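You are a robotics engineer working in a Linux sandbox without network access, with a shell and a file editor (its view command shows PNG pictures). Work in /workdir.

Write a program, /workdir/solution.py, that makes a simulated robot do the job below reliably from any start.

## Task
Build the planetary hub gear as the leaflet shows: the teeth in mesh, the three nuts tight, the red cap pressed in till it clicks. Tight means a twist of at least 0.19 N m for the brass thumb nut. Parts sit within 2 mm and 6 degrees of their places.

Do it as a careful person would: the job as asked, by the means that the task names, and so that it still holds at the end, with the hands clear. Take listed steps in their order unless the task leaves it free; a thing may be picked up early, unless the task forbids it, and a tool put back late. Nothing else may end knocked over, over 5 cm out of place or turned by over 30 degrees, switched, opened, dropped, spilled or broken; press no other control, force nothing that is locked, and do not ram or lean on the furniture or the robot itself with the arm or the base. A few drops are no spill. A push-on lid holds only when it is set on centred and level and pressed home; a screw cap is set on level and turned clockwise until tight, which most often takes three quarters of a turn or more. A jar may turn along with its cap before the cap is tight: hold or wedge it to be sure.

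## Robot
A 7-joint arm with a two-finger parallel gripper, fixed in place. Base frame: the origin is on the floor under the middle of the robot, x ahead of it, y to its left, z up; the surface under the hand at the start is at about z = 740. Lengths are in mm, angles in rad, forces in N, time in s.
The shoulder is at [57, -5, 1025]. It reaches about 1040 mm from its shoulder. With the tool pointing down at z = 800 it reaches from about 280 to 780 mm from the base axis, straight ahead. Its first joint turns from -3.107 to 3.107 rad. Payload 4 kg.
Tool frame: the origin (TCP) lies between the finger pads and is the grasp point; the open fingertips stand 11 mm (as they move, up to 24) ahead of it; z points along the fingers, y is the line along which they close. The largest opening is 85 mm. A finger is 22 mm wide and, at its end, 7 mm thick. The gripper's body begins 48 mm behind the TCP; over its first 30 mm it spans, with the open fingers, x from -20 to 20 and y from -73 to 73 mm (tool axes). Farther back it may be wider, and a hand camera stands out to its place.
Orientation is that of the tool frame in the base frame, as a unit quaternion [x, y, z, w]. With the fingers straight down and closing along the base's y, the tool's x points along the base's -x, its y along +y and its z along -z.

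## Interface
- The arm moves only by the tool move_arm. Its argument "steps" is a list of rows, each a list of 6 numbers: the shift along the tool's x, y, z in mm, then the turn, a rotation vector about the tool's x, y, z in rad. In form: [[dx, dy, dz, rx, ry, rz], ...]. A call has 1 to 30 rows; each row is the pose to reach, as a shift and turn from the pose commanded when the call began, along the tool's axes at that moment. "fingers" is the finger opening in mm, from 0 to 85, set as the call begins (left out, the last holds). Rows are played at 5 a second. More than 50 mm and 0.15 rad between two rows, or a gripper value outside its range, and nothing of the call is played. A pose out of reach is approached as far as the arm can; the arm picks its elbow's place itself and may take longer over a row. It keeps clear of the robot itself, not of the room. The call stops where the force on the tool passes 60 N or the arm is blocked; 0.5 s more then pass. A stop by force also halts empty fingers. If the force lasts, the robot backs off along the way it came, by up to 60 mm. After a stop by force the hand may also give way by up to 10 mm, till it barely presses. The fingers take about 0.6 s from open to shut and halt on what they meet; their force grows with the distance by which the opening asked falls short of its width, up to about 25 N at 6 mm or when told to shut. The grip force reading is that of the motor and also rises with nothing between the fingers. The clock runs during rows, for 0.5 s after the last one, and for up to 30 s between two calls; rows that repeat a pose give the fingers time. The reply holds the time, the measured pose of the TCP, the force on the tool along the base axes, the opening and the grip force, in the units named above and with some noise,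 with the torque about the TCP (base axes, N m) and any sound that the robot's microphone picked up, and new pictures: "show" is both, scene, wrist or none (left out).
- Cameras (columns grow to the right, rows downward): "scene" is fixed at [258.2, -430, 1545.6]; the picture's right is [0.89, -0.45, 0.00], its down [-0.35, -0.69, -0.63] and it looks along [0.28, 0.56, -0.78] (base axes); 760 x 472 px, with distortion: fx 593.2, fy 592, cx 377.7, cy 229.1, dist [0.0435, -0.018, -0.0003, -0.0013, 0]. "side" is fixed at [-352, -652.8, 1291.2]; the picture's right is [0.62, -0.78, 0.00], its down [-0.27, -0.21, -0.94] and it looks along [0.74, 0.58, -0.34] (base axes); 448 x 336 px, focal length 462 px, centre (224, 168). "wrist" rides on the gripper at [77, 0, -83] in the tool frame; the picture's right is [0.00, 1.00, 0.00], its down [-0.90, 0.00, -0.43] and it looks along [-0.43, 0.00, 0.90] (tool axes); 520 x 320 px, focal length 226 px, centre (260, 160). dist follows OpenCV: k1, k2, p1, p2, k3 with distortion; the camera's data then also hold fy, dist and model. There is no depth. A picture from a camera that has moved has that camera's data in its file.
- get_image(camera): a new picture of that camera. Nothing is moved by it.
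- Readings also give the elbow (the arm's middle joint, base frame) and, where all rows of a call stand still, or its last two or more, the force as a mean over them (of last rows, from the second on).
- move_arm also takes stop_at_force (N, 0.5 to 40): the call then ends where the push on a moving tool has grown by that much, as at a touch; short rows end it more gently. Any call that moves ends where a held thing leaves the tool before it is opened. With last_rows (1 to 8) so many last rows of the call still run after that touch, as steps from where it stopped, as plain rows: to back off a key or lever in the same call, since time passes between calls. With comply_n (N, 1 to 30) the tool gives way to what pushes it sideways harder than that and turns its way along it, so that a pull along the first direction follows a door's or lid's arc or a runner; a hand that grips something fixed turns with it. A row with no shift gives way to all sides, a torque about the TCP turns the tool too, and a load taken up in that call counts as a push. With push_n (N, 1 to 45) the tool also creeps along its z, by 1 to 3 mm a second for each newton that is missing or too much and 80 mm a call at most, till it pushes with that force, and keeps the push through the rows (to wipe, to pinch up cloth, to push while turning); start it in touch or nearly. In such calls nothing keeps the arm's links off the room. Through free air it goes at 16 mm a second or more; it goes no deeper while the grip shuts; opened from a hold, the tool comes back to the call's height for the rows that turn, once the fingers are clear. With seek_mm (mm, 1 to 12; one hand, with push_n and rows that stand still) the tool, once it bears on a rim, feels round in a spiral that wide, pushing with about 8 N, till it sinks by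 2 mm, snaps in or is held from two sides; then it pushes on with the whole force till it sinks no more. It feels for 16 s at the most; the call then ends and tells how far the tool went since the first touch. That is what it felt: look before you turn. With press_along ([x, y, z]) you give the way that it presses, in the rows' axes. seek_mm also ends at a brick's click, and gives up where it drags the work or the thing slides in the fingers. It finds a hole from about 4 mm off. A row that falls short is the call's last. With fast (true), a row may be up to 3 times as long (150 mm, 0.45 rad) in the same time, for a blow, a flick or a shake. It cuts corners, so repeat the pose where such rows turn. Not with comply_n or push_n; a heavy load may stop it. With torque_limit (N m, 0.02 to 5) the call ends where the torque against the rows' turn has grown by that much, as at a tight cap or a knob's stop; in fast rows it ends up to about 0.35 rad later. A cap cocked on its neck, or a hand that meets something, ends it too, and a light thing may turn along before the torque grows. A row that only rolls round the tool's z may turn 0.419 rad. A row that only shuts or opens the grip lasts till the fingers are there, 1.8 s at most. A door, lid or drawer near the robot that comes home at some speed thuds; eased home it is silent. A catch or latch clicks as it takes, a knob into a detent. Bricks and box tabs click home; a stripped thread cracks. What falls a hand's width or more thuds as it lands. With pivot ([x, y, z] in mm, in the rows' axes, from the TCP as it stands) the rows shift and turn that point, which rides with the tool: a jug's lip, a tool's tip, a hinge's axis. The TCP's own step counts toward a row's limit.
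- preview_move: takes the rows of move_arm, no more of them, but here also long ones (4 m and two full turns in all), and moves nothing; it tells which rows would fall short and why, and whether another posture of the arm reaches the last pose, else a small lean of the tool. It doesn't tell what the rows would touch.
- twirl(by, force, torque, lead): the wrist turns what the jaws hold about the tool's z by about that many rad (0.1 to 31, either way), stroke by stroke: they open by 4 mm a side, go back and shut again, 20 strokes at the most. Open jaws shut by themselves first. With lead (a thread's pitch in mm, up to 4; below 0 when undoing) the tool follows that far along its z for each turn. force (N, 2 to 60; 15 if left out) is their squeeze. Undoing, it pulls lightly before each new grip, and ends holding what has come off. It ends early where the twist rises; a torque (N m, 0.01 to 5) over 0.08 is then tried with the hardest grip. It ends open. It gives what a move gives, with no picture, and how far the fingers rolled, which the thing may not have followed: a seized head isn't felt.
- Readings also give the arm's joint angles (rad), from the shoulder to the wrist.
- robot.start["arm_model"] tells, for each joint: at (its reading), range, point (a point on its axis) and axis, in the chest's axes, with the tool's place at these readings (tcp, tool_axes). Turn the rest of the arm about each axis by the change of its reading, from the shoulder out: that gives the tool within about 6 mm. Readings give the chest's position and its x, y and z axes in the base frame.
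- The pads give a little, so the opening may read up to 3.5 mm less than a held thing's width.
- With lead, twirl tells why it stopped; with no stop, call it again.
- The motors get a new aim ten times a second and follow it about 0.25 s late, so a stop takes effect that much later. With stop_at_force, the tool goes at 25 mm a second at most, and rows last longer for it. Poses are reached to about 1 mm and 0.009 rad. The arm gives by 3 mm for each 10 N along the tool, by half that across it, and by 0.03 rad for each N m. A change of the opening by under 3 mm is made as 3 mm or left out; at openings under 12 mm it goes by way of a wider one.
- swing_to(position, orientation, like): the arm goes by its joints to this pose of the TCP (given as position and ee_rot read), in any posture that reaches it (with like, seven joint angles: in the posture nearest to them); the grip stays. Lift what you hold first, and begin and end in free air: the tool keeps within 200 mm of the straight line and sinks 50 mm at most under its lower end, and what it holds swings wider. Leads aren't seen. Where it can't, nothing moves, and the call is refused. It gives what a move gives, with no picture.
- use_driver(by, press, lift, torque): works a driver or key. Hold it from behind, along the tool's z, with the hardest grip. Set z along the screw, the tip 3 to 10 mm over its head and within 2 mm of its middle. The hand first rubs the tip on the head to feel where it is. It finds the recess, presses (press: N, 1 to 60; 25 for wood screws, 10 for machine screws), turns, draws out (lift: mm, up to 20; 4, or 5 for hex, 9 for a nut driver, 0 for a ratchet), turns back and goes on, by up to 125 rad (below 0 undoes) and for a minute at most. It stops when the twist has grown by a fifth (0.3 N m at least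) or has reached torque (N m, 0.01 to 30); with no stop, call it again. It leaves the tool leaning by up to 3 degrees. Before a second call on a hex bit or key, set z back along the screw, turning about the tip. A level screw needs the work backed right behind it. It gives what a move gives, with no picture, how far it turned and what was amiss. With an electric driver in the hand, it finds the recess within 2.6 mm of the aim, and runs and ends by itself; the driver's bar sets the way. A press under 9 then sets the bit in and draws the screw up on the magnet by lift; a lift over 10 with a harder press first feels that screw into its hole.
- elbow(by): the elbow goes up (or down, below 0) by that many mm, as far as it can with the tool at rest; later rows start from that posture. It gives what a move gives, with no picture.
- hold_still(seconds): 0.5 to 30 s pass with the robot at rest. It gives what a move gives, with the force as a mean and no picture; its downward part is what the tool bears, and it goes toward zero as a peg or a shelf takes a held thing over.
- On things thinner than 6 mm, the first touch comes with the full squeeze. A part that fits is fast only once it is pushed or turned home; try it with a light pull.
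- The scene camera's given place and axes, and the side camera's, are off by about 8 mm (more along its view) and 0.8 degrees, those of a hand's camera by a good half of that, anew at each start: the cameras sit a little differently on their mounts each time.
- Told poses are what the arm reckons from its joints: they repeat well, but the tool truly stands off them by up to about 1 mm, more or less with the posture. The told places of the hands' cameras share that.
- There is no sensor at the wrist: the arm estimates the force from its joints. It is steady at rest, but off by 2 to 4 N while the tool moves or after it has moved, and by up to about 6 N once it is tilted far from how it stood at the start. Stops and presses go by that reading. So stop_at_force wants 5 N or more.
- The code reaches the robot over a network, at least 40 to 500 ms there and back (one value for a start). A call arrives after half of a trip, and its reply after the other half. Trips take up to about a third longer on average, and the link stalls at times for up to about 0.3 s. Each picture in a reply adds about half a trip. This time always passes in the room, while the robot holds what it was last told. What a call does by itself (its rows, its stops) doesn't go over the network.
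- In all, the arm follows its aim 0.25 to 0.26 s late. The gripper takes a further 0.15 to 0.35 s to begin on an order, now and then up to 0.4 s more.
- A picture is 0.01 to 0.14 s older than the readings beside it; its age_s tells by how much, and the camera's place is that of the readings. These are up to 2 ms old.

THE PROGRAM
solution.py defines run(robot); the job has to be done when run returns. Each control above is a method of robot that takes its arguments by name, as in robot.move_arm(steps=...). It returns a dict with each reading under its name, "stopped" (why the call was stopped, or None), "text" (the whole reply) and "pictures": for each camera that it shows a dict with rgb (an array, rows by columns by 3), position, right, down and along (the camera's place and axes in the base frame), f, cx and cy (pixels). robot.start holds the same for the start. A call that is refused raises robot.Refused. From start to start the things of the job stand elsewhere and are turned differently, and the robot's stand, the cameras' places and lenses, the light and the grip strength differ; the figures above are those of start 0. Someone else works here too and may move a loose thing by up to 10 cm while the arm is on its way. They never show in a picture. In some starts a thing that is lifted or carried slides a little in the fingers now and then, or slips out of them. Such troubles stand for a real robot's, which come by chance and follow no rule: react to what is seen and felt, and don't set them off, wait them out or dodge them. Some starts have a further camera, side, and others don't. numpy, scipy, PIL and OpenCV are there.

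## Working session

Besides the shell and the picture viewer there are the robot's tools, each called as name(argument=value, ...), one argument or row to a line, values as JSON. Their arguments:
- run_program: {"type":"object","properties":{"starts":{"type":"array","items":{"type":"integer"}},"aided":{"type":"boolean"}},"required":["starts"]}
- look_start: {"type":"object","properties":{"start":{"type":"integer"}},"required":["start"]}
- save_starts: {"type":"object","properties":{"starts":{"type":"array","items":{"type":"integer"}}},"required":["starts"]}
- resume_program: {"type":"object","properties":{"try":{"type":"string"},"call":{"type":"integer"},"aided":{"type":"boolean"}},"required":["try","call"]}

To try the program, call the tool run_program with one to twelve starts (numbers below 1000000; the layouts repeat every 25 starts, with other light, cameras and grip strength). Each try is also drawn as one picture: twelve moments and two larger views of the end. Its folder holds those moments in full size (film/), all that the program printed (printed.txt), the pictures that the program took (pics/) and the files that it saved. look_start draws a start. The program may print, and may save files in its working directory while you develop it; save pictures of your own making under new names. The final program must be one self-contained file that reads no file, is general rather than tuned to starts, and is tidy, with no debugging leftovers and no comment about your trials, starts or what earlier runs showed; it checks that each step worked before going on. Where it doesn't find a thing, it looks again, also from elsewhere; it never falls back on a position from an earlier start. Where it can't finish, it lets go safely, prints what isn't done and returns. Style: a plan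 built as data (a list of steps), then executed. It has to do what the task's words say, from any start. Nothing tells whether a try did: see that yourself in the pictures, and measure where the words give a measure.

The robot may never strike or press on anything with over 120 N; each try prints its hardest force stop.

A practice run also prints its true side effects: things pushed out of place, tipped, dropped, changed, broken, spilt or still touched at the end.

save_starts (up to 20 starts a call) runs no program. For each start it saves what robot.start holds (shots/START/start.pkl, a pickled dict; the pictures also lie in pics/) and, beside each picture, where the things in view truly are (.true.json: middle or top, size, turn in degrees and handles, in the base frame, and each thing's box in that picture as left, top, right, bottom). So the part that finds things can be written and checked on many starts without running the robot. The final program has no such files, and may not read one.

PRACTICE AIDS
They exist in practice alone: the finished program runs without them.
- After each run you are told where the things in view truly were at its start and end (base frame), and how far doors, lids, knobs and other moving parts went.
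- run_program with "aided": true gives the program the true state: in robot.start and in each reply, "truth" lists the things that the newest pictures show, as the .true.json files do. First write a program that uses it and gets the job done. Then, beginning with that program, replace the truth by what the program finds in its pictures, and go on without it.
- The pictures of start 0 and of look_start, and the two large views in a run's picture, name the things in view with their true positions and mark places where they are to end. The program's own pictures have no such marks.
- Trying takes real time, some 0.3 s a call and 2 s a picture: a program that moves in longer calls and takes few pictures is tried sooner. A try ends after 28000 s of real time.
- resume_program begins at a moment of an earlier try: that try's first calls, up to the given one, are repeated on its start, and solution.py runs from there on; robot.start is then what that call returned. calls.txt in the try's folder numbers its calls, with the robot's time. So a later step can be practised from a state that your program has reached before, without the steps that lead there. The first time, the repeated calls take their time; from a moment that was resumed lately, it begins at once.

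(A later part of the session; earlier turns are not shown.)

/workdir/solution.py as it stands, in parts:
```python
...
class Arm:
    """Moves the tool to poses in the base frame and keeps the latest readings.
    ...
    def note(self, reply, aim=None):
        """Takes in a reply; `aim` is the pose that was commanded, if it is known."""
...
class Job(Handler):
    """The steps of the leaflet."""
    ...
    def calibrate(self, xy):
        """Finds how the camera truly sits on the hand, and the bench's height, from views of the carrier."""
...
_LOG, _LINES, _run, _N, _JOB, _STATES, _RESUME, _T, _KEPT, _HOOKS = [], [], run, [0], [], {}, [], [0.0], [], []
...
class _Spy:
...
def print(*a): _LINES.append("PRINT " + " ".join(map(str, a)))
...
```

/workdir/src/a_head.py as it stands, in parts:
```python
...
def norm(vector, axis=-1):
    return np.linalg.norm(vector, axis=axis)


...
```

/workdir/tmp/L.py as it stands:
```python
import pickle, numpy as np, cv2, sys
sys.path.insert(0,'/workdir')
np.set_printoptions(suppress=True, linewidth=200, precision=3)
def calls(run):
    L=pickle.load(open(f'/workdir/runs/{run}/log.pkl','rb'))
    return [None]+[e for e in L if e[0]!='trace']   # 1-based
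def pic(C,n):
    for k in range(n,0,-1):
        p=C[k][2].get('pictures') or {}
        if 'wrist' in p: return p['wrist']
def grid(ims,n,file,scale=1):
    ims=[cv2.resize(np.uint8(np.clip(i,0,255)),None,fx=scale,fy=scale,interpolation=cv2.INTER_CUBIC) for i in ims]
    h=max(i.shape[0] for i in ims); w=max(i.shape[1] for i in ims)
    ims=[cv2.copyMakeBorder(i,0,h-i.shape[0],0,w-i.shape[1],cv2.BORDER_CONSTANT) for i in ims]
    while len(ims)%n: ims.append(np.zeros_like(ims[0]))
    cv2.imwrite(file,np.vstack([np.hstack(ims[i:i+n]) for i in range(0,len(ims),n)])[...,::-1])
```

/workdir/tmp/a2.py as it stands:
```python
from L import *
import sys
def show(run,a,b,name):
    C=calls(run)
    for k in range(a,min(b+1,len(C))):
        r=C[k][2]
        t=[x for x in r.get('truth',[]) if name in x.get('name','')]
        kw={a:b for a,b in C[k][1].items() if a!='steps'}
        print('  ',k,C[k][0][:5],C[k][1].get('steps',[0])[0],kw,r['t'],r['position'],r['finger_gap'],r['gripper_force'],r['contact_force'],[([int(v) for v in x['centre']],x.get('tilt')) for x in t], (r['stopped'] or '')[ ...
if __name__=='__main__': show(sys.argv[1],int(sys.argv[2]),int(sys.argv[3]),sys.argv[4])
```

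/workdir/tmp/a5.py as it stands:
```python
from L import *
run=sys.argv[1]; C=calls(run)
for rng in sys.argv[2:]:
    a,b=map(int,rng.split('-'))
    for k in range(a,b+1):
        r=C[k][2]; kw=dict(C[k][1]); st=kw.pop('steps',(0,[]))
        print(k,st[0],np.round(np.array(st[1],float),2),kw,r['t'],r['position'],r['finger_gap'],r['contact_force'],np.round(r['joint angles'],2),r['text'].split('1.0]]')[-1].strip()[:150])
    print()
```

```bash
cd /workdir && cat tmp/mock.py | head -60; cat mk.sh resume.sh; python3 tmp/a5.py 017_start1 19-32 | cut -c1-200; python3 tmp/a2.py 017_start1 18 34 carrier | cut -c1-200
```

```text
import sys,os,pickle,json,glob,numpy as np,time
sys.path.insert(0,'/workdir'); sys.path.insert(0,'/workdir/tmp'); os.makedirs('/tmp/mock',exist_ok=True); os.chdir('/tmp/mock')
import solution as S
from scipy.spatial.transform import Rotation as R
class Mock:
    class Refused(Exception): pass
    def __init__(s,st):
        s.start=pickle.load(open(f'/workdir/shots/{st}/start.pkl','rb'))
        s.p=np.array(s.start['position'],float); s.r=R.from_quat(s.start['ee_rot']); s.gap=85; s.t=0; s.q7=0; s.width=0; s.strokes=0; s.maxs=0
    def rep(s,stopped=None,**k):
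        return dict(position=s.p.tolist(),ee_rot=s.r.as_quat().tolist(),finger_gap=s.gap,stopped=stopped,t=round(s.t,1),text='',contact_force=[0,0,0],ft_torque=[0,0,0],gripper_force=0,pictures=s.start['pictures'],**{'joint angles':[0]*6+[s.q7]},**k)
    def swing_to(s,position,orientation,like):
        s.p=np.array(position); s.r=R.from_quat(orientation); s.q7=like[6]; s.t+=6; return s.rep()
    def move_arm(s,steps,fingers=None,**kw):
        assert 1<=len(steps)<=30,len(steps)
        p0,r0=s.p.copy(),s.r
        for row in steps:
            p=p0+r0.apply(row[:3]); r=r0*R.from_rotvec(row[3:]); d=(s.r.inv()*r).as_rotvec()
            pure=np.linalg.norm(p-s.p)<1e-9 and np.linalg.norm(d[:2])<1e-9
            assert np.linalg.norm(p-s.p)<=50 and np.linalg.norm(d)<=(0.419 if pure else 0.15),(row,d)
            s.p,s.r=p,r; s.t+=0.2
            a=r.as_matrix(); y=np.arctan2(a[0,1],-a[1,1])-S.bearing(p); s.q7+=S.wrap(y-s.q7)
            s.maxs=max(s.maxs,np.linalg.norm(p-310*r.as_matrix()[:,2]-S.SHOULDER))
        s.t+=0.7
        if fingers is not None:
            assert 0<=fingers<=85; s.gap=max(fingers,s.width); s.t+=0.4
        st=None; k={}
        if 'stop_at_force' in kw and s.p[2]>p0[2]: st='pull'
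        if kw.get('stop_at_force',0)>=16: k['heard']='snap'
        if 'torque_limit' in kw:
            s.strokes+=1
            if s.strokes%9>=6 or s.strokes%9==0: st='torque'
        return s.rep(st,**k)
NAMES={'black ring gear':'ring','planet gear':'planet','sun gear':'sun','blue carrier cover':'cover','brass thumb nut':'nut','planet pin':'pin','bronze thrust washer':'washer','planet carrier':'carrier'}
G0,L0,T0=S.Job.grasp,S.Job.let_go,S.Job.touch
def go(st):
    T={}
    for f in glob.glob(f'/workdir/shots/{st}/pics/*.true.json'):
        d=json.load(open(f))
        for t in (d if isinstance(d,list) else d['things']):
            if t['name'] in NAMES: T[(NAMES[t['name']],tuple(t['centre'][:2]))]=t
    items=list(T)+[('nut',(420.,-300.)),('cap',(470.,-330.))]
    for k,n in (('nut',3),('planet',3),('pin',3),('washer',4),('cover',1),('ring',1),('sun',1)):
        for j in range(n-sum(i[0]==k for i in items)): items.append((k,(400.+60*j,-400.-len(items))))
    m=Mock(st)
    S.spot_parts=lambda v,h,f,kinds:[(2.0,k,np.array(xy)) for k,xy in items if k in kinds]
    S.fit_rims=lambda v,rims,pose,*a,**k:(np.r_[pose,0.0][:3].copy(),1.0)
    S.fit_turned=S.fit_rims
    S.tooth_phase=lambda *a:(0.1,1.0)
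    S.Job.hole_pattern=lambda s,v,xy:np.r_[xy,0.3]
    def cal(s,xy):
        for turn,lean,tips,back in S.CALIBRATION: s.travel(s.eye_pose(xy,S.bearing(xy)+turn,lean,tips,back)); s.arm.look()
        s.touch(xy,S.bearing(xy),39); s.carrier=np.r_[xy,0.3]
    S.Job.calibrate=cal
    def mb(s,views):
        cells=S.CELLS[::4,::4]
        x0=max(810,[i for i in items if i[0]=='carrier'][0][1][0]+95)
        lf=(cells[...,0]>=x0)&(cells[...,0]<x0+140)&(abs(cells[...,1]-120)<210)
        s.leaflet=np.c_[cells[lf],np.full(lf.sum(),15.),740+np.minimum(3*(cells[lf][:,0]-x0+20),300)]
        s.bare=(S.CELLS[...,0]<x0)&(S.CELLS[...,0]>280)
#!/bin/bash
cd /workdir; cat src/a_head.py src/b_see.py src/b_outline.py src/c_arm.py src/d_parts.py src/e_scene.py src/f_hand.py src/g_job.py > solution.py
if [ "$1" = final ]; then sed -i '/^ *trace(/d' solution.py; else cat src/z_dev.py "$@" >> solution.py; fi
python3 -c "import ast;ast.parse(open('/workdir/solution.py').read())"; wc -l solution.py; date
#!/bin/bash
# resume.sh RUN CALL [extra dev file]
cd /workdir; python3 - "$@" <<'P'
import pickle,sys,base64,zlib
st=pickle.load(open(f'runs/{sys.argv[1]}/states.pkl','rb'))[int(sys.argv[2])]
open('tmp/dev_resume.py','w').write("import base64 as _b, zlib as _z\n_RESUME.append(_z.decompress(_b.b64decode(%r)))\n"%base64.b64encode(zlib.compress(st)).decode()+(open(sys.argv[3]).read() if len(sys.argv)>3 else ''))
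P
./mk.sh tmp/dev_resume.py
19 1 [0. 0. 0. 0. 0. 0.] {'show': 'wrist'} 37.1 [694.9, -128.6, 956.4] 19.9 [1.0, 0.5, 1.2] [-0.19  0.51  0.01  1.78 -0.08  0.14  0.08] 
20 10 [-186.47 -324.19    3.15    0.21   -0.71   -0.54] {} 41.8 [624.9, 216.5, 830.8] 19.9 [-0.6, -1.3, -0.2] [ 0.35  0.9  -0.04  1.17  0.04  1.08 -0.03] 
21 1 [0. 0. 0. 0. 0. 0.] {'show': 'wrist'} 43.5 [625.3, 216.4, 829.9] 19.9 [-0.5, -1.0, -0.2] [ 0.35  0.9  -0.04  1.17  0.04  1.08 -0.03] 
22 5 [38.02 -0.16  0.14  0.    0.5  -0.  ] {} 45.6 [660.8, 229.9, 830.5] 19.9 [-0.4, 0.0, -1.8] [ 0.34  0.74 -0.03  1.66  0.06  0.23 -0.04] 
23 1 [0. 0. 0. 0. 0. 0.] {'show': 'wrist'} 46.6 [660.8, 230.1, 830.3] 19.9 [-0.4, 0.1, -1.6] [ 0.34  0.74 -0.03  1.66  0.06  0.23 -0.04] 
24 14 [ 0.64 29.94  0.44  0.4  -0.39 -1.56] {} 50.4 [671.9, 202.4, 829.9] 19.9 [-1.2, -0.8, -0.3] [ 0.12  1.05 -0.54  0.95  0.48  1.24  1.4 ] 
25 1 [0. 0. 0. 0. 0. 0.] {'show': 'wrist'} 51.3 [671.9, 202.4, 830.0] 19.9 [-1.2, -0.6, -0.3] [ 0.12  1.05 -0.54  0.95  0.48  1.24  1.4 ] 
26 3 [ 20.01   0.02 -74.01   0.    -0.    -0.  ] {} 53.1 [663.9, 221.8, 903.9] 19.9 [0.2, -0.1, -0.5] [ 0.16  0.98 -0.55  0.84  0.45  1.41  1.4 ] 
27 1 [0. 0. 0. 0. 0. 0.] {'show': 'wrist'} 54.1 [664.1, 221.4, 903.6] 19.9 [0.1, -0.3, -0.5] [ 0.16  0.98 -0.55  0.84  0.45  1.41  1.4 ] 
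28 22 [17.36  0.5  -0.02 -0.   -0.    2.82] {} 59.5 [657.8, 237.2, 903.6] 19.9 [-0.2, 0.1, 0.8] [ 0.39  0.92  0.04  0.86 -0.04  1.36 -1.21] 
29 4 [-2.23 -0.84 -0.08  0.    0.    0.38] {} 61.1 [657.4, 239.2, 904.3] 19.9 [0.8, -0.8, -0.3] [ 0.42  0.92  0.12  0.86 -0.1   1.37 -1.56] 
30 1 [0. 0. 0. 0. 0. 0.] {'show': 'wrist'} 62.0 [657.3, 239.2, 903.8] 19.9 [0.7, -0.8, -0.3] [ 0.42  0.92  0.12  0.86 -0.1   1.37 -1.56] 
31 3 [-20.02   0.05  74.07  -0.     0.     0.  ] {} 63.6 [650.3, 258.1, 829.8] 19.9 [-0.6, 0.0, 0.6] [ 0.46  0.99  0.12  0.96 -0.11  1.2  -1.59] 
32 1 [0. 0. 0. 0. 0. 0.] {'show': 'wrist'} 64.6 [650.4, 258.1, 830.0] 19.9 [-0.7, -0.1, 0.4] [ 0.46  0.99  0.12  0.96 -0.11  1.2  -1.59] 

   18 move_ 8 {} 36.1 [695.0, -128.4, 955.9] 19.9 0.1 [0.6, 0.8, 0.6] [([658, 232, 768], 0), ([544, 623, 749], 0)]  
   19 move_ 1 {'show': 'wrist'} 37.1 [694.9, -128.6, 956.4] 19.9 0.1 [1.0, 0.5, 1.2] [([658, 232, 768], 0), ([544, 623, 749], 0)]  
   20 move_ 10 {} 41.8 [624.9, 216.5, 830.8] 19.9 0.1 [-0.6, -1.3, -0.2] [([658, 232, 768], 0), ([544, 623, 749], 0)]  
   21 move_ 1 {'show': 'wrist'} 43.5 [625.3, 216.4, 829.9] 19.9 0.1 [-0.5, -1.0, -0.2] [([658, 232, 768], 0), ([544, 623, 749], 0)]  
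   22 move_ 5 {} 45.6 [660.8, 229.9, 830.5] 19.9 0.0 [-0.4, 0.0, -1.8] [([658, 232, 768], 0), ([544, 623, 749], 0)]  
   23 move_ 1 {'show': 'wrist'} 46.6 [660.8, 230.1, 830.3] 19.9 0.1 [-0.4, 0.1, -1.6] [([658, 232, 768], 0), ([544, 623, 749], 0)]  
   24 move_ 14 {} 50.4 [671.9, 202.4, 829.9] 19.9 0.0 [-1.2, -0.8, -0.3] [([658, 232, 768], 0), ([544, 623, 749], 0)]  
   25 move_ 1 {'show': 'wrist'} 51.3 [671.9, 202.4, 830.0] 19.9 0.0 [-1.2, -0.6, -0.3] [([658, 232, 768], 0), ([544, 623, 749], 0)]  
   26 move_ 3 {} 53.1 [663.9, 221.8, 903.9] 19.9 0.1 [0.2, -0.1, -0.5] [([658, 232, 768], 0), ([544, 623, 749], 0)]  
   27 move_ 1 {'show': 'wrist'} 54.1 [664.1, 221.4, 903.6] 19.9 0.1 [0.1, -0.3, -0.5] [([658, 232, 768], 0), ([544, 623, 749], 0)]  
   28 move_ 22 {} 59.5 [657.8, 237.2, 903.6] 19.9 0.1 [-0.2, 0.1, 0.8] [([658, 232, 768], 0), ([544, 623, 749], 0)]  
   29 move_ 4 {} 61.1 [657.4, 239.2, 904.3] 19.9 0.1 [0.8, -0.8, -0.3] [([658, 232, 768], 0), ([544, 623, 749], 0)]  
   30 move_ 1 {'show': 'wrist'} 62.0 [657.3, 239.2, 903.8] 19.9 0.1 [0.7, -0.8, -0.3] [([658, 232, 768], 0), ([544, 623, 749], 0)]  
   31 move_ 3 {} 63.6 [650.3, 258.1, 829.8] 19.9 0.0 [-0.6, 0.0, 0.6] [([658, 232, 768], 0), ([544, 623, 749], 0)]  
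   32 move_ 1 {'show': 'wrist'} 64.6 [650.4, 258.1, 830.0] 19.9 0.0 [-0.7, -0.1, 0.4] [([658, 232, 768], 0), ([544, 623, 749], 0)]  
   33 move_ 17 {'fingers': 0.0} 69.3 [657.8, 231.4, 802.9] 0.0 12.6 [-17.7, -7.7, 43.1] [([658, 232, 768], 0), ([544, 623, 749], 0)]  
   34 move_ 1 {} 70.3 [657.8, 231.4, 802.9] 0.0 12.5 [-17.5, -7.6, 43.1] [([658, 232, 768], 0), ([544, 623, 749], 0)]  
```

```bash
cd /workdir && cat > tmp/cal3.py <<'E'
from L import *
import solution as S
from solution import *
run=sys.argv[1]; C=calls(run); ids=list(map(int,sys.argv[2].split(','))); xy=np.array(list(map(float,sys.argv[3].split(','))))
class R:
    start=C[1][2]
job=Job(R); it=iter(ids)
job.travel=lambda *a,**k:None
def look():
    r=C[next(it)][2]; job.arm.note(r); job.arm.stay=lambda **k:None
    return Arm.look(job.arm)
job.arm.look=look
job.touch=lambda xy,h,height:(sys.stdout.write(f'touch {height}\n'),39.0)[1]
ls=S.least_squares
def spy(f,x,**k):
    r=ls(f,x,**k)
    if len(x)==12: sys.stdout.write(f'{r.x.round(3)} {r.cost:.1f} {np.median(abs(r.fun)):.3f} {len(r.fun)} {r.nfev}\n')
    else: sys.stdout.write(f'   {r.x[:3].round(2)}\n')
    return r
S.least_squares=spy
try: job.calibrate(xy)
except Trouble as t: sys.stdout.write(str(t)+'\n')
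grid([C[k][2]['pictures']['wrist']['rgb'] for k in ids],3,'tmp/a.png')
E
PYTHONPATH=tmp python3 tmp/cal3.py 017_start1 21,23,25,27,30,32 662,230; grep -n "show" runs/017_start1/calls.txt | sed -n 15,24p | cut -c1-80
```

```text
Traceback (most recent call last):
  File "/workdir/tmp/cal3.py", line 1, in <module>
    from L import *
  File "/workdir/tmp/L.py", line 1, in <module>
    import pickle, numpy as np, cv2, sys
ModuleNotFoundError: No module named 'cv2'
```

```bash
cd /workdir && echo $PYTHONPATH; python3 tmp/cal3.py 017_start1 21,23,25,27,30,32 662,230
```

```text
   [662.13 229.79   0.07]
   [662.   230.22   0.07]
   [662.44 217.57   0.43]
   [663.1  217.94   0.4 ]
   [659.75 235.43   0.07]
   [659.59 235.57   0.06]
   [660.25 235.26   0.07]
   [660.22 235.42   0.07]
   [655.99 228.23   0.07]
   [656.06 228.28   0.07]
   [656.06 227.87   0.07]
   [656.26 227.75   0.07]
[ -3.131   2.086   7.407   0.004  -0.     -0.001 658.303 231.577   0.071 740.499  -0.199   0.237] 28.9 0.091 1008 15
[ -3.126   2.149   7.285   0.004   0.     -0.004 658.289 231.582   0.074 740.599  -0.198   0.254] 8.4 0.087 1027 5
touch 39.59888516378294
[ -3.146   1.941   7.608   0.004   0.     -0.004 658.305 231.592   0.074 740.     -0.193   0.343] 8.7 0.084 1027 30
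```

```bash
cd /workdir && cat > tmp/replay.py <<'E'
"""replay.py RUN : runs that run's solution.py against its logged replies."""
from L import *
import importlib.util, os
class End(BaseException): pass
def load(run, file=None):
    spec=importlib.util.spec_from_file_location('sol', file or f'/workdir/runs/{run}/solution.py'); S=importlib.util.module_from_spec(spec); sys.modules['sol']=S; spec.loader.exec_module(S); return S
def replay(run,S,upto):
    C=calls(run); st=int(run.split('start')[1])
    class R:
        class Refused(Exception): pass
        start=pickle.load(open(f'/workdir/shots/{st%25}/start.pkl','rb')); n=0
        def any(s,**k):
            s.n+=1
            if s.n>upto: raise End
            return C[s.n][2]
        move_arm=swing_to=any
    os.makedirs('/tmp/replay',exist_ok=True); os.chdir('/tmp/replay')
    S.Job.withdraw=lambda s:None
    try: S._run(S._Spy(R()))
    except End: pass
    os.chdir('/workdir')
    return S._JOB[0]
E
cat > tmp/x1.py <<'E'
from replay import *
S=load('017_start1')
ls=S.least_squares
def spy(f,x,**k):
    r=ls(f,x,**k)
    if len(x)==12: sys.stdout.write(f'{r.x.round(3)} {r.cost:.1f} {np.median(abs(r.fun)):.3f} {len(r.fun)} {r.nfev}\n')
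    else: sys.stdout.write(f'   {r.x[:3].round(2)}\n')
    return r
S.least_squares=spy
replay('017_start1',S,33)
print('\n'.join(S._LINES))
E
python3 tmp/x1.py
```

```text
   [660.45 230.03   0.04]
   [660.33 229.95   0.03]
   [640.77 228.95  -0.92]
   [640.68 228.56  -0.92]
   [660.45 235.15   0.07]
   [660.55 235.12   0.07]
   [660.24 235.32   0.07]
   [660.22 235.41   0.07]
   [655.94 228.28   0.07]
   [656.07 228.27   0.07]
   [655.86 227.82   0.07]
   [655.8  227.84   0.07]
[ -2.804 -14.422  42.476   0.004   0.013  -0.076 658.176 231.6     0.145 701.734  -0.199   0.242] 77.8 0.135 975 20
[ -2.925 -12.851  39.179   0.004   0.01   -0.06  658.209 231.612   0.131 705.424  -0.25    0.225] 18.0 0.117 950 12
[0] STEP find the carrier t 0.0 cpu 0.7
[3] HIGH [ 2.2 -0.7  1.4  1.5  0.7  1.7  2.5] [ 0.6  0.1 -0.1  2.   0.   0.8 -0. ]
[19] stock carrier2.0@662,230 carrier1.2@1098,-30
PRINT Not done: find the carrier; lay the ring gear on the carrier; stand pin 1 in its hole; stand pin 2 in its hole; stand pin 3 in its hole; slip washer 1 on; slip washer 2 on; slip washer 3 on; slip washer 4 on; mesh planet 1 with the ring; mesh planet 2 with the ring; mesh planet 3 with the ring; mesh the sun with the planets; put the cover on; press the cap in; start nut 1 on its stud
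```

View /workdir/tmp/a.png

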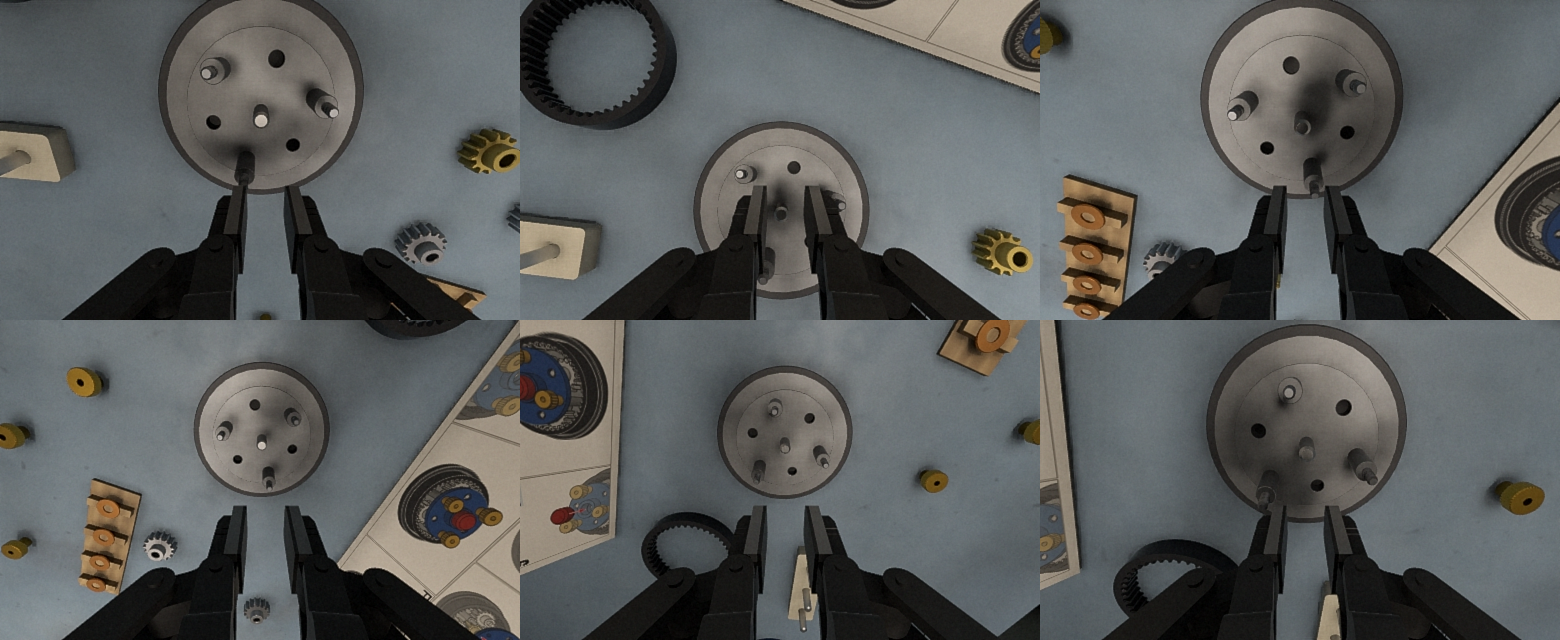

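```bash
cd /workdir && cat > tmp/slips.py <<'E'
from L import *
import glob,os
for d in sorted(glob.glob('runs/*/log.pkl')):
    run=d.split('/')[1]
    try: C=calls(run)
    except Exception as e: print(run,'ERR'); continue
    grips=0; held=None; dist=0; out=[]
    for k in range(1,len(C)):
        if len(C[k])<3 or not isinstance(C[k][2],dict): continue
        kw,r=C[k][1],C[k][2]
        if 'position' not in r: continue
        p=np.array(r['position'])
        if held is not None: dist+=np.linalg.norm(p-last)
        last=p
        if r.get('stopped') and 'left the tool' in r['stopped'] and held is not None:
            out.append((k,k-held[0],round(held[2],1),round(dist),round(r['t']-held[3],1),(p-held[1]).round()))
            held=None
        if kw.get('fingers')==0 and r['finger_gap']>3 and held is None: held=(k,p,r['finger_gap'],r['t']); dist=0; grips+=1
        elif kw.get('fingers',0) and held is not None: held=None
    print(run,grips,out)
E
python3 tmp/slips.py 2>&1 | cut -c1-260
```

```text
002_start0 0 []
003_start0 0 []
004_start0 0 []
004_start1 0 []
004_start13 0 []
004_start18 0 []
004_start3 0 []
004_start7 0 []
005_start0 7 []
005_start16 6 []
005_start9 8 []
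006_start0 17 []
006_start16 14 []
006_start9 13 []
007_start0 1 []
008_start0 1 []
009_start0 2 []
010_start1 1 [(41, 2, 12.8, 76, 3.6, array([-28., -12.,  66.]))]
010_start10 1 [(42, 3, 12.4, 353, 6.7, array([ -78., -321.,   67.]))]
010_start13 2 [(52, 4, 12.3, 125, 6.7, array([-78., -43.,  65.]))]
010_start16 28 [(302, 2, 24.8, 85, 2.9, array([-6.,  5., 85.]))]
010_start18 5 [(82, 2, 10.1, 193, 3.9, array([ 109., -130.,   62.]))]
010_start2 29 [(41, 2, 12.0, 70, 3.9, array([-18., -13.,  66.]))]
010_start3 13 []
010_start4 13 []
010_start5 28 []
010_start6 1 [(41, 2, 11.5, 91, 3.8, array([-48., -26.,  66.]))]
010_start7 23 [(48, 2, 12.4, 94, 3.4, array([-60.,  -3.,  65.])), (301, 2, 34.8, 168, 3.4, array([  86., -110.,   72.])), (341, 1, 24.8, 18, 1.4, array([ 0.,  0., 18.])), (349, 2, 24.8, 103, 2.9, array([ 18., -47.,  87.]))]
010_start8 29 []
011_start1 1 [(61, 5, 12.4, 432, 9.2, array([-189., -138.,   92.]))]
011_start13 2 []
011_start3 1 []
011_start6 1 []
012_start0 15 []
012_start11 12 [(162, 2, 24.9, 106, 3.1, array([-68.,  26.,  68.]))]
012_start12 14 []
012_start14 12 []
012_start15 11 []
012_start2 14 []
012_start5 11 []
012_start9 15 []
013_start0 7 []
014_start2 3 []
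015_start1 5 []
015_start10 30 [(326, 2, 24.8, 100, 3.3, array([-80.,   1.,  32.]))]
015_start11 29 []
015_start13 29 []
015_start16 32 []
015_start18 27 [(181, 2, 19.6, 89, 3.0, array([-30.,  63.,  32.]))]
015_start2 28 []
015_start3 66 []
015_start6 30 []
015_start7 31 []
016_start0 53 []
016_start11 53 []
016_start2 53 []
016_start6 53 []
017_start0 16 []
017_start1 24 [(303, 2, 35.3, 56, 3.2, array([  8., -36.,  32.]))]
017_start12 18 []
017_start14 8 [(47, 5, 12.6, 378, 9.5, array([-196.,  -84.,   48.])), (71, 12, 12.6, 236, 14.5, array([115.,  23.,  44.])), (188, 9, 12.6, 46, 9.9, array([-15.,  11.,  39.]))]
017_start15 10 []
017_start17 7 []
017_start18 3 []
017_start19 4 []
017_start4 23 []
017_start5 2 []
017_start8 15 [(66, 10, 12.4, 231, 16.1, array([ 77., 132.,   7.]))]
017_start9 4 []
```

```bash
cd /workdir && cat tmp/t_out.py; cat > tmp/kv.py <<'E'
from L import *
ims=[]
for a in sys.argv[1:]:
    run,call=a.split(':'); K=pickle.load(open(f'runs/{run}/kept.pkl','rb'))
    k=[k for k in K if k['call']==int(call)][0]
    ims+=[v['rgb'] for v in k['views']]
grid(ims,3,'tmp/a.png')
E
python3 tmp/kv.py 017_start5:75 017_start17:129 017_start9:75 017_start19:88
```

```text
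from L import *
import time
import solution as S
from solution import *
from builtins import print
data=pickle.load(open('fall.pkl','rb'))
n=0
for d in data:
    if len(d['views'])<4: continue
    n+=1
    if d['kind'] in('washer','pin') and n%3: continue
    views=[View(r['pictures']['wrist'],d['mount']) for r in d['views'][1:]]
    kind=KINDS[d['kind']]; c=np.array(d['truth'][0])
    for v in views: v.open[205:,190:330]=0
    cols=[colour_layers(v,d['hue'])[kind.colour] for v in views]
    t=time.time()
    s,m,a=fit_outline(views,cols,kind,c[:2]+[25,-20],d['floor'],np.zeros((0,4)))
    t=time.time()-t
    other=[k for k in KINDS if k!=d['kind'] and KINDS[k].colour==kind.colour]
    o=[(k,round(fit_outline(views,cols,KINDS[k],c[:2]+[25,-20],d['floor'],np.zeros((0,4)))[0],2)) for k in other] if n%2 else ''
    print(d['run'],d['kind'],round(s,2),(m-c).round(1),'tilt',round(np.degrees(np.arccos(a[2]))),d['truth'][1],'head',round(np.degrees(np.arctan2(a[1],a[0]))),d['truth'][2],o,round(t,1))
```

View /workdir/tmp/a.png

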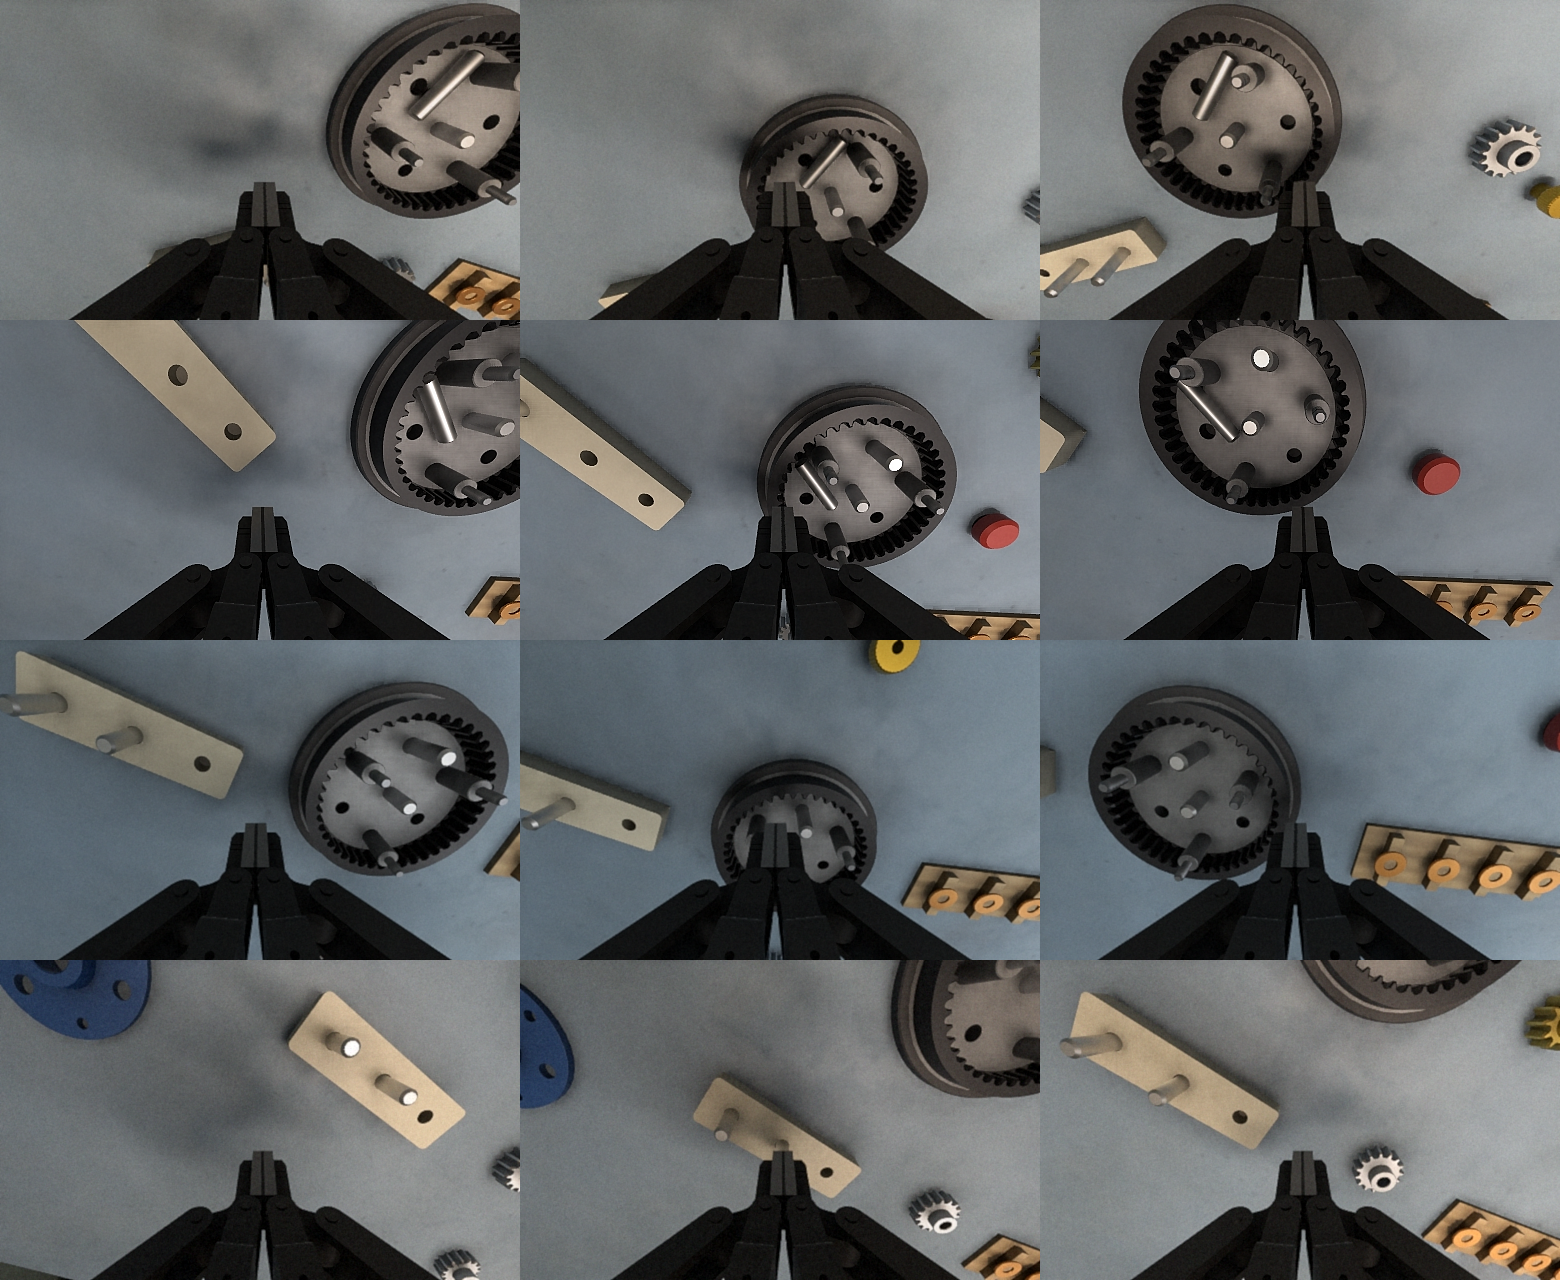

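```bash
cd /workdir && awk '/INJECTED washer/{f=1} f' runs/017_start15/trace.txt | grep -v PRINT | cut -c1-200 | head -48; cat tmp/a2.py; python3 tmp/a2.py 017_start15 154 163 washer | cut -c1-250;  python3 tmp/a2.py 017_start15 172 178 washer | cut -c1-250
```

```text
[133] INJECTED washer False [506.1, 110.4, 797.3] 0.0
[133] TROUBLE a move ended early (stopped in row 1: the held thing left the tool)
[134] STEP slip washer 1 on t 253.8 cpu 6.9
[140] LOCATE washer 1.5 [518.  95.] [550.6  97.9  17. ] [0. 0. 1.] ([551.0, 99.0, 16.0], 0, -87.0)
[146] LOCATE washer 1.51 [551.  98.] [542.9  62.9  13. ] [-0.06  0.5   0.87] ([543.0, 64.0, 13.0], 28, -87.0)
[149] grip washer [-6.46 -0.11 20.42] 25.9 33.8 [-0.6, -1.2, -0.6] 1.57 0.45 0.97
[153] put down washer [450.  10.] 5.3 1.2 0.97 True
[157] measure washer [450.66  10.88  -0.  ] [0.7 0.9] 1.0 1.0
[161] grip washer [-11.46   0.95  23.64] 0.0 5.9 [-0.6, 1.4, 12.0] 0.0 0.3 0.3
[162] TROUBLE the fingers missed the washer
[162] STEP slip washer 1 on t 313.0 cpu 9.6
[165] HIGH [-0.3  0.7 -0.4  2.3 -1.1 -0.3  1.1] [0.  0.3 0.  1.6 0.  1.2 0. ]
[171] LOCATE washer 2.08 [451.  11.] [450.7  11.5   2. ] [-0.09  0.    1.  ] ([451.0, 12.0, 1.0], 0, -117.0)
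[173] measure washer [450.68  11.84  -0.  ] [0.  0.3] 1.0 1.0
[176] STOPPED stopped in row 1: the held thing left the tool; the commanded pose is now the measured one [453.8, 10.0, 766.4]
[176] grip washer [-11.16  -0.05  23.54] 0.0 24.4 [-1.9, 0.8, 0.9] -0.52 0.3 0.3
[177] TROUBLE the fingers missed the washer
[177] STEP slip washer 1 on t 341.9 cpu 10.9
[179] reaim [ 0.9 -0.2  5.1] 0.008 [-0.6, 1.2, -1.5]
[182] HIGH [ 0.4  0.6  0.3  2.3 -0.  -0.  -0.6] [ 0.   0.3  0.   1.6 -0.   1.2  0. ]
[188] LOCATE washer 2.09 [451.  12.] [450.7   9.5   2. ] [-0.09  0.    1.  ] ([451.0, 10.0, 1.0], 0, -118.0)
[190] measure washer [450.66   9.93  -0.  ] [-0.   0.4] 1.0 1.0
[194] STOPPED stopped in row 1: the held thing left the tool; the commanded pose is now the measured one [454.7, 8.9, 767.7]
[194] grip washer [-11.11  -3.26  25.3 ] 0.0 20.7 [-0.9, 0.7, 1.3] 0.52 0.3 0.3
[195] TROUBLE the fingers missed the washer
[195] STEP slip washer 1 on t 372.4 cpu 12.1
[197] reaim [ 1.4 -1.5  5.5] 0.019 [0.1, 1.9, -0.4]
[200] HIGH [-0.3  0.6 -0.3  2.3  0.  -0.   0.6] [ 0.7  0.1 -0.1  2.1  0.   0.8 -0. ]
[216] stock nut2.0@489,92 cap2.0@627,-4 planet1.8@612,-166 nut1.9@705,174 washer2.6@556,99 nut1.9@774,218 washer2.4@559,7 washer2.4@560,-39 sun1.7@699,65 cover1.6@418,499 planet1.2@528,395 planet1.3@5
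[216] strays 0.56@450,15 0.16@505,70 0.12@715,195 0.16@785,240 0.16@995,225 0.35@1015,80 0.14@1015,400 0.17@1035,-80
[218] measure washer [555.92  99.08  -0.  ] [-0.   0.3] 0.51 1.0
[220] measure washer [555.99  98.72   0.  ] [ 0.1 -0. ] 0.5 1.0
[223] HIGH [ 0.4  0.6  0.2  2.3 -0.2 -0.3 -0. ] [ 0.2  0.3  0.   1.6 -0.   1.2  0. ]
[225] measure washer [558.49   6.87   0.  ] [-0.1  0.3] 1.0 1.0
[228] grip washer [ 0.73 -0.11 20.5 ] 25.9 33.9 [0.2, 0.5, -1.8] 0.02 0.0 0.0
[232] carrier [-0.247 -0.037  0.004] 0.67
[234] lowered washer -1.53 [-0.41 -0.17] [0.6, 0.3, -0.2]
[238] carrier [-0.446 -0.323  0.002] 0.74
[238] seat washer 0 [ 1.45 -0.  ] 0.61
[238] STEP slip washer 2 on t 444.3 cpu 14.5
[240] measure washer [559.82 -39.06  -0.  ] [-0.4  0.2] 1.0 1.0
[243] grip washer [ 0.62 -0.15 20.  ] 25.9 33.6 [0.1, -0.5, -1.6] 0.11 0.0 0.0
[247] carrier [ 0.574 -0.005 -0.005] 0.74
[249] lowered washer -1.9 [-0.13  0.27] [0.4, 0.0, 0.6]
[253] carrier [-0.15   0.244 -0.   ] 0.72
[253] seat washer 1 [0.2  0.31] 0.66
[253] STEP slip washer 3 on t 470.0 cpu 14.7
[256] HIGH [ 0.5  0.6 -0.1  1.9  0.1  0.7 -0. ] [ 0.6  0.1 -0.2  2.1  0.   0.8 -0. ]
from L import *
import sys
def show(run,a,b,name):
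    C=calls(run)
    for k in range(a,min(b+1,len(C))):
        r=C[k][2]
        t=[x for x in r.get('truth',[]) if name in x.get('name','')]
        kw={a:b for a,b in C[k][1].items() if a!='steps'}
        print('  ',k,C[k][0][:5],C[k][1].get('steps',[0])[0],kw,r['t'],r['position'],r['finger_gap'],r['gripper_force'],r['contact_force'],[([int(v) for v in x['centre']],x.get('tilt')) for x in t], (r['stopped'] or '')[:40], r.get('heard') or '')
if __name__=='__main__': show(sys.argv[1],int(sys.argv[2]),int(sys.argv[3]),sys.argv[4])
   154 move_ 1 {'fingers': 31.5} 292.2 [446.1, -2.3, 762.7] 31.7 0.1 [0.1, 0.5, 0.4] [([557, 99, 756], 0), ([451, 11, 741], 0), ([559, 7, 756], 0), ([561, -39, 756], 0)]  
   155 move_ 4 {} 293.7 [445.5, -2.9, 786.9] 31.7 0.1 [0.3, 0.7, -0.9] [([557, 99, 756], 0), ([451, 11, 741], 0), ([559, 7, 756], 0), ([561, -39, 756], 0)]  
   156 move_ 16 {'fingers': 35.5} 298.9 [411.1, 9.5, 785.4] 35.5 0.0 [-0.6, 0.0, -0.6] [([557, 99, 756], 0), ([451, 11, 741], 0), ([559, 7, 756], 0), ([561, -39, 756], 0)]  
   157 move_ 1 {'show': 'wrist'} 299.8 [411.2, 9.4, 785.7] 35.5 0.0 [-0.8, 0.0, -0.9] [([557, 99, 756], 0), ([451, 11, 741], 0), ([559, 7, 756], 0), ([561, -39, 756], 0)]  
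   158 move_ 4 {} 301.4 [453.5, 11.3, 772.9] 35.5 0.0 [0.3, 0.5, -1.2] [([557, 99, 756], 0), ([451, 11, 741], 0), ([559, 7, 756], 0), ([561, -39, 756], 0)]  
   159 move_ 12 {'stop_at_force': 8.0} 304.4 [452.9, 10.1, 765.2] 35.5 0.2 [-0.6, 1.4, -0.1] [([557, 99, 756], 0), ([451, 11, 741], 0), ([559, 7, 756], 0), ([561, -39, 756], 0)] stopped in row 12: the force on the tool 
   160 move_ 1 {} 305.3 [453.0, 10.5, 765.0] 36.5 1.7 [-2.6, -0.7, 8.2] [([557, 99, 756], 0), ([451, 11, 741], 0), ([559, 7, 756], 0), ([561, -39, 756], 0)]  
   161 move_ 1 {'fingers': 0} 311.0 [454.3, 11.9, 766.2] 0.0 5.9 [-0.6, 1.4, 12.0] [([557, 99, 756], 0), ([451, 12, 741], 0), ([559, 7, 756], 0), ([561, -39, 756], 0)]  
   162 move_ 1 {'fingers': 37.5} 313.0 [454.2, 11.5, 765.9] 38.1 0.0 [-0.9, 1.3, -0.4] [([557, 99, 756], 0), ([451, 12, 741], 0), ([559, 7, 756], 0), ([561, -39, 756], 0)]  
   163 move_ 3 {} 315.2 [452.9, 11.2, 829.5] 38.1 0.1 [0.4, 1.1, -1.6] [([557, 99, 756], 0), ([451, 12, 741], 0), ([559, 7, 756], 0), ([561, -39, 756], 0)]  
   172 move_ 9 {'fingers': 35.5} 333.2 [416.2, 30.4, 785.1] 36.0 0.2 [0.5, 0.9, 0.2] [([557, 99, 756], 0), ([451, 12, 741], 0), ([559, 7, 756], 0), ([561, -39, 756], 0)]  
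   173 move_ 1 {'show': 'wrist'} 334.1 [416.5, 30.3, 785.4] 36.0 0.0 [0.5, 0.9, 0.3] [([557, 99, 756], 0), ([451, 12, 741], 0), ([559, 7, 756], 0), ([561, -39, 756], 0)]  
   174 move_ 4 {} 335.7 [453.3, 10.5, 772.8] 36.0 0.1 [-0.3, 2.1, 0.1] [([557, 99, 756], 0), ([451, 12, 741], 0), ([559, 7, 756], 0), ([561, -39, 756], 0)]  
   175 move_ 12 {'stop_at_force': 8.0} 338.7 [453.7, 10.9, 764.9] 36.5 0.8 [-3.0, 1.9, 6.4] [([557, 99, 756], 0), ([451, 12, 741], 0), ([559, 7, 756], 0), ([561, -39, 756], 0)]  
   176 move_ 1 {'fingers': 0} 340.4 [453.8, 10.0, 766.4] 0.0 24.4 [-1.9, 0.8, 0.9] [([557, 99, 756], 0), ([452, 12, 741], 0), ([559, 7, 756], 0), ([561, -39, 756], 0)] stopped in row 1: the held thing left th 
   177 move_ 1 {'fingers': 37.5} 341.9 [454.0, 10.2, 765.9] 38.1 0.0 [-1.5, 0.8, 0.0] [([557, 99, 756], 0), ([451, 10, 741], 0), ([559, 7, 756], 0), ([561, -39, 756], 0)]  
   178 move_ 3 {} 343.2 [453.6, 10.6, 835.2] 38.1 0.0 [-0.8, 0.9, -1.2] [([557, 99, 756], 0), ([451, 10, 741], 0), ([559, 7, 756], 0), ([561, -39, 756], 0)]  
```

```bash
cd /workdir && python3 tmp/kv.py 017_start8:262 017_start12:186 017_start14:103 017_start18:105
```

```text
(no output)
```

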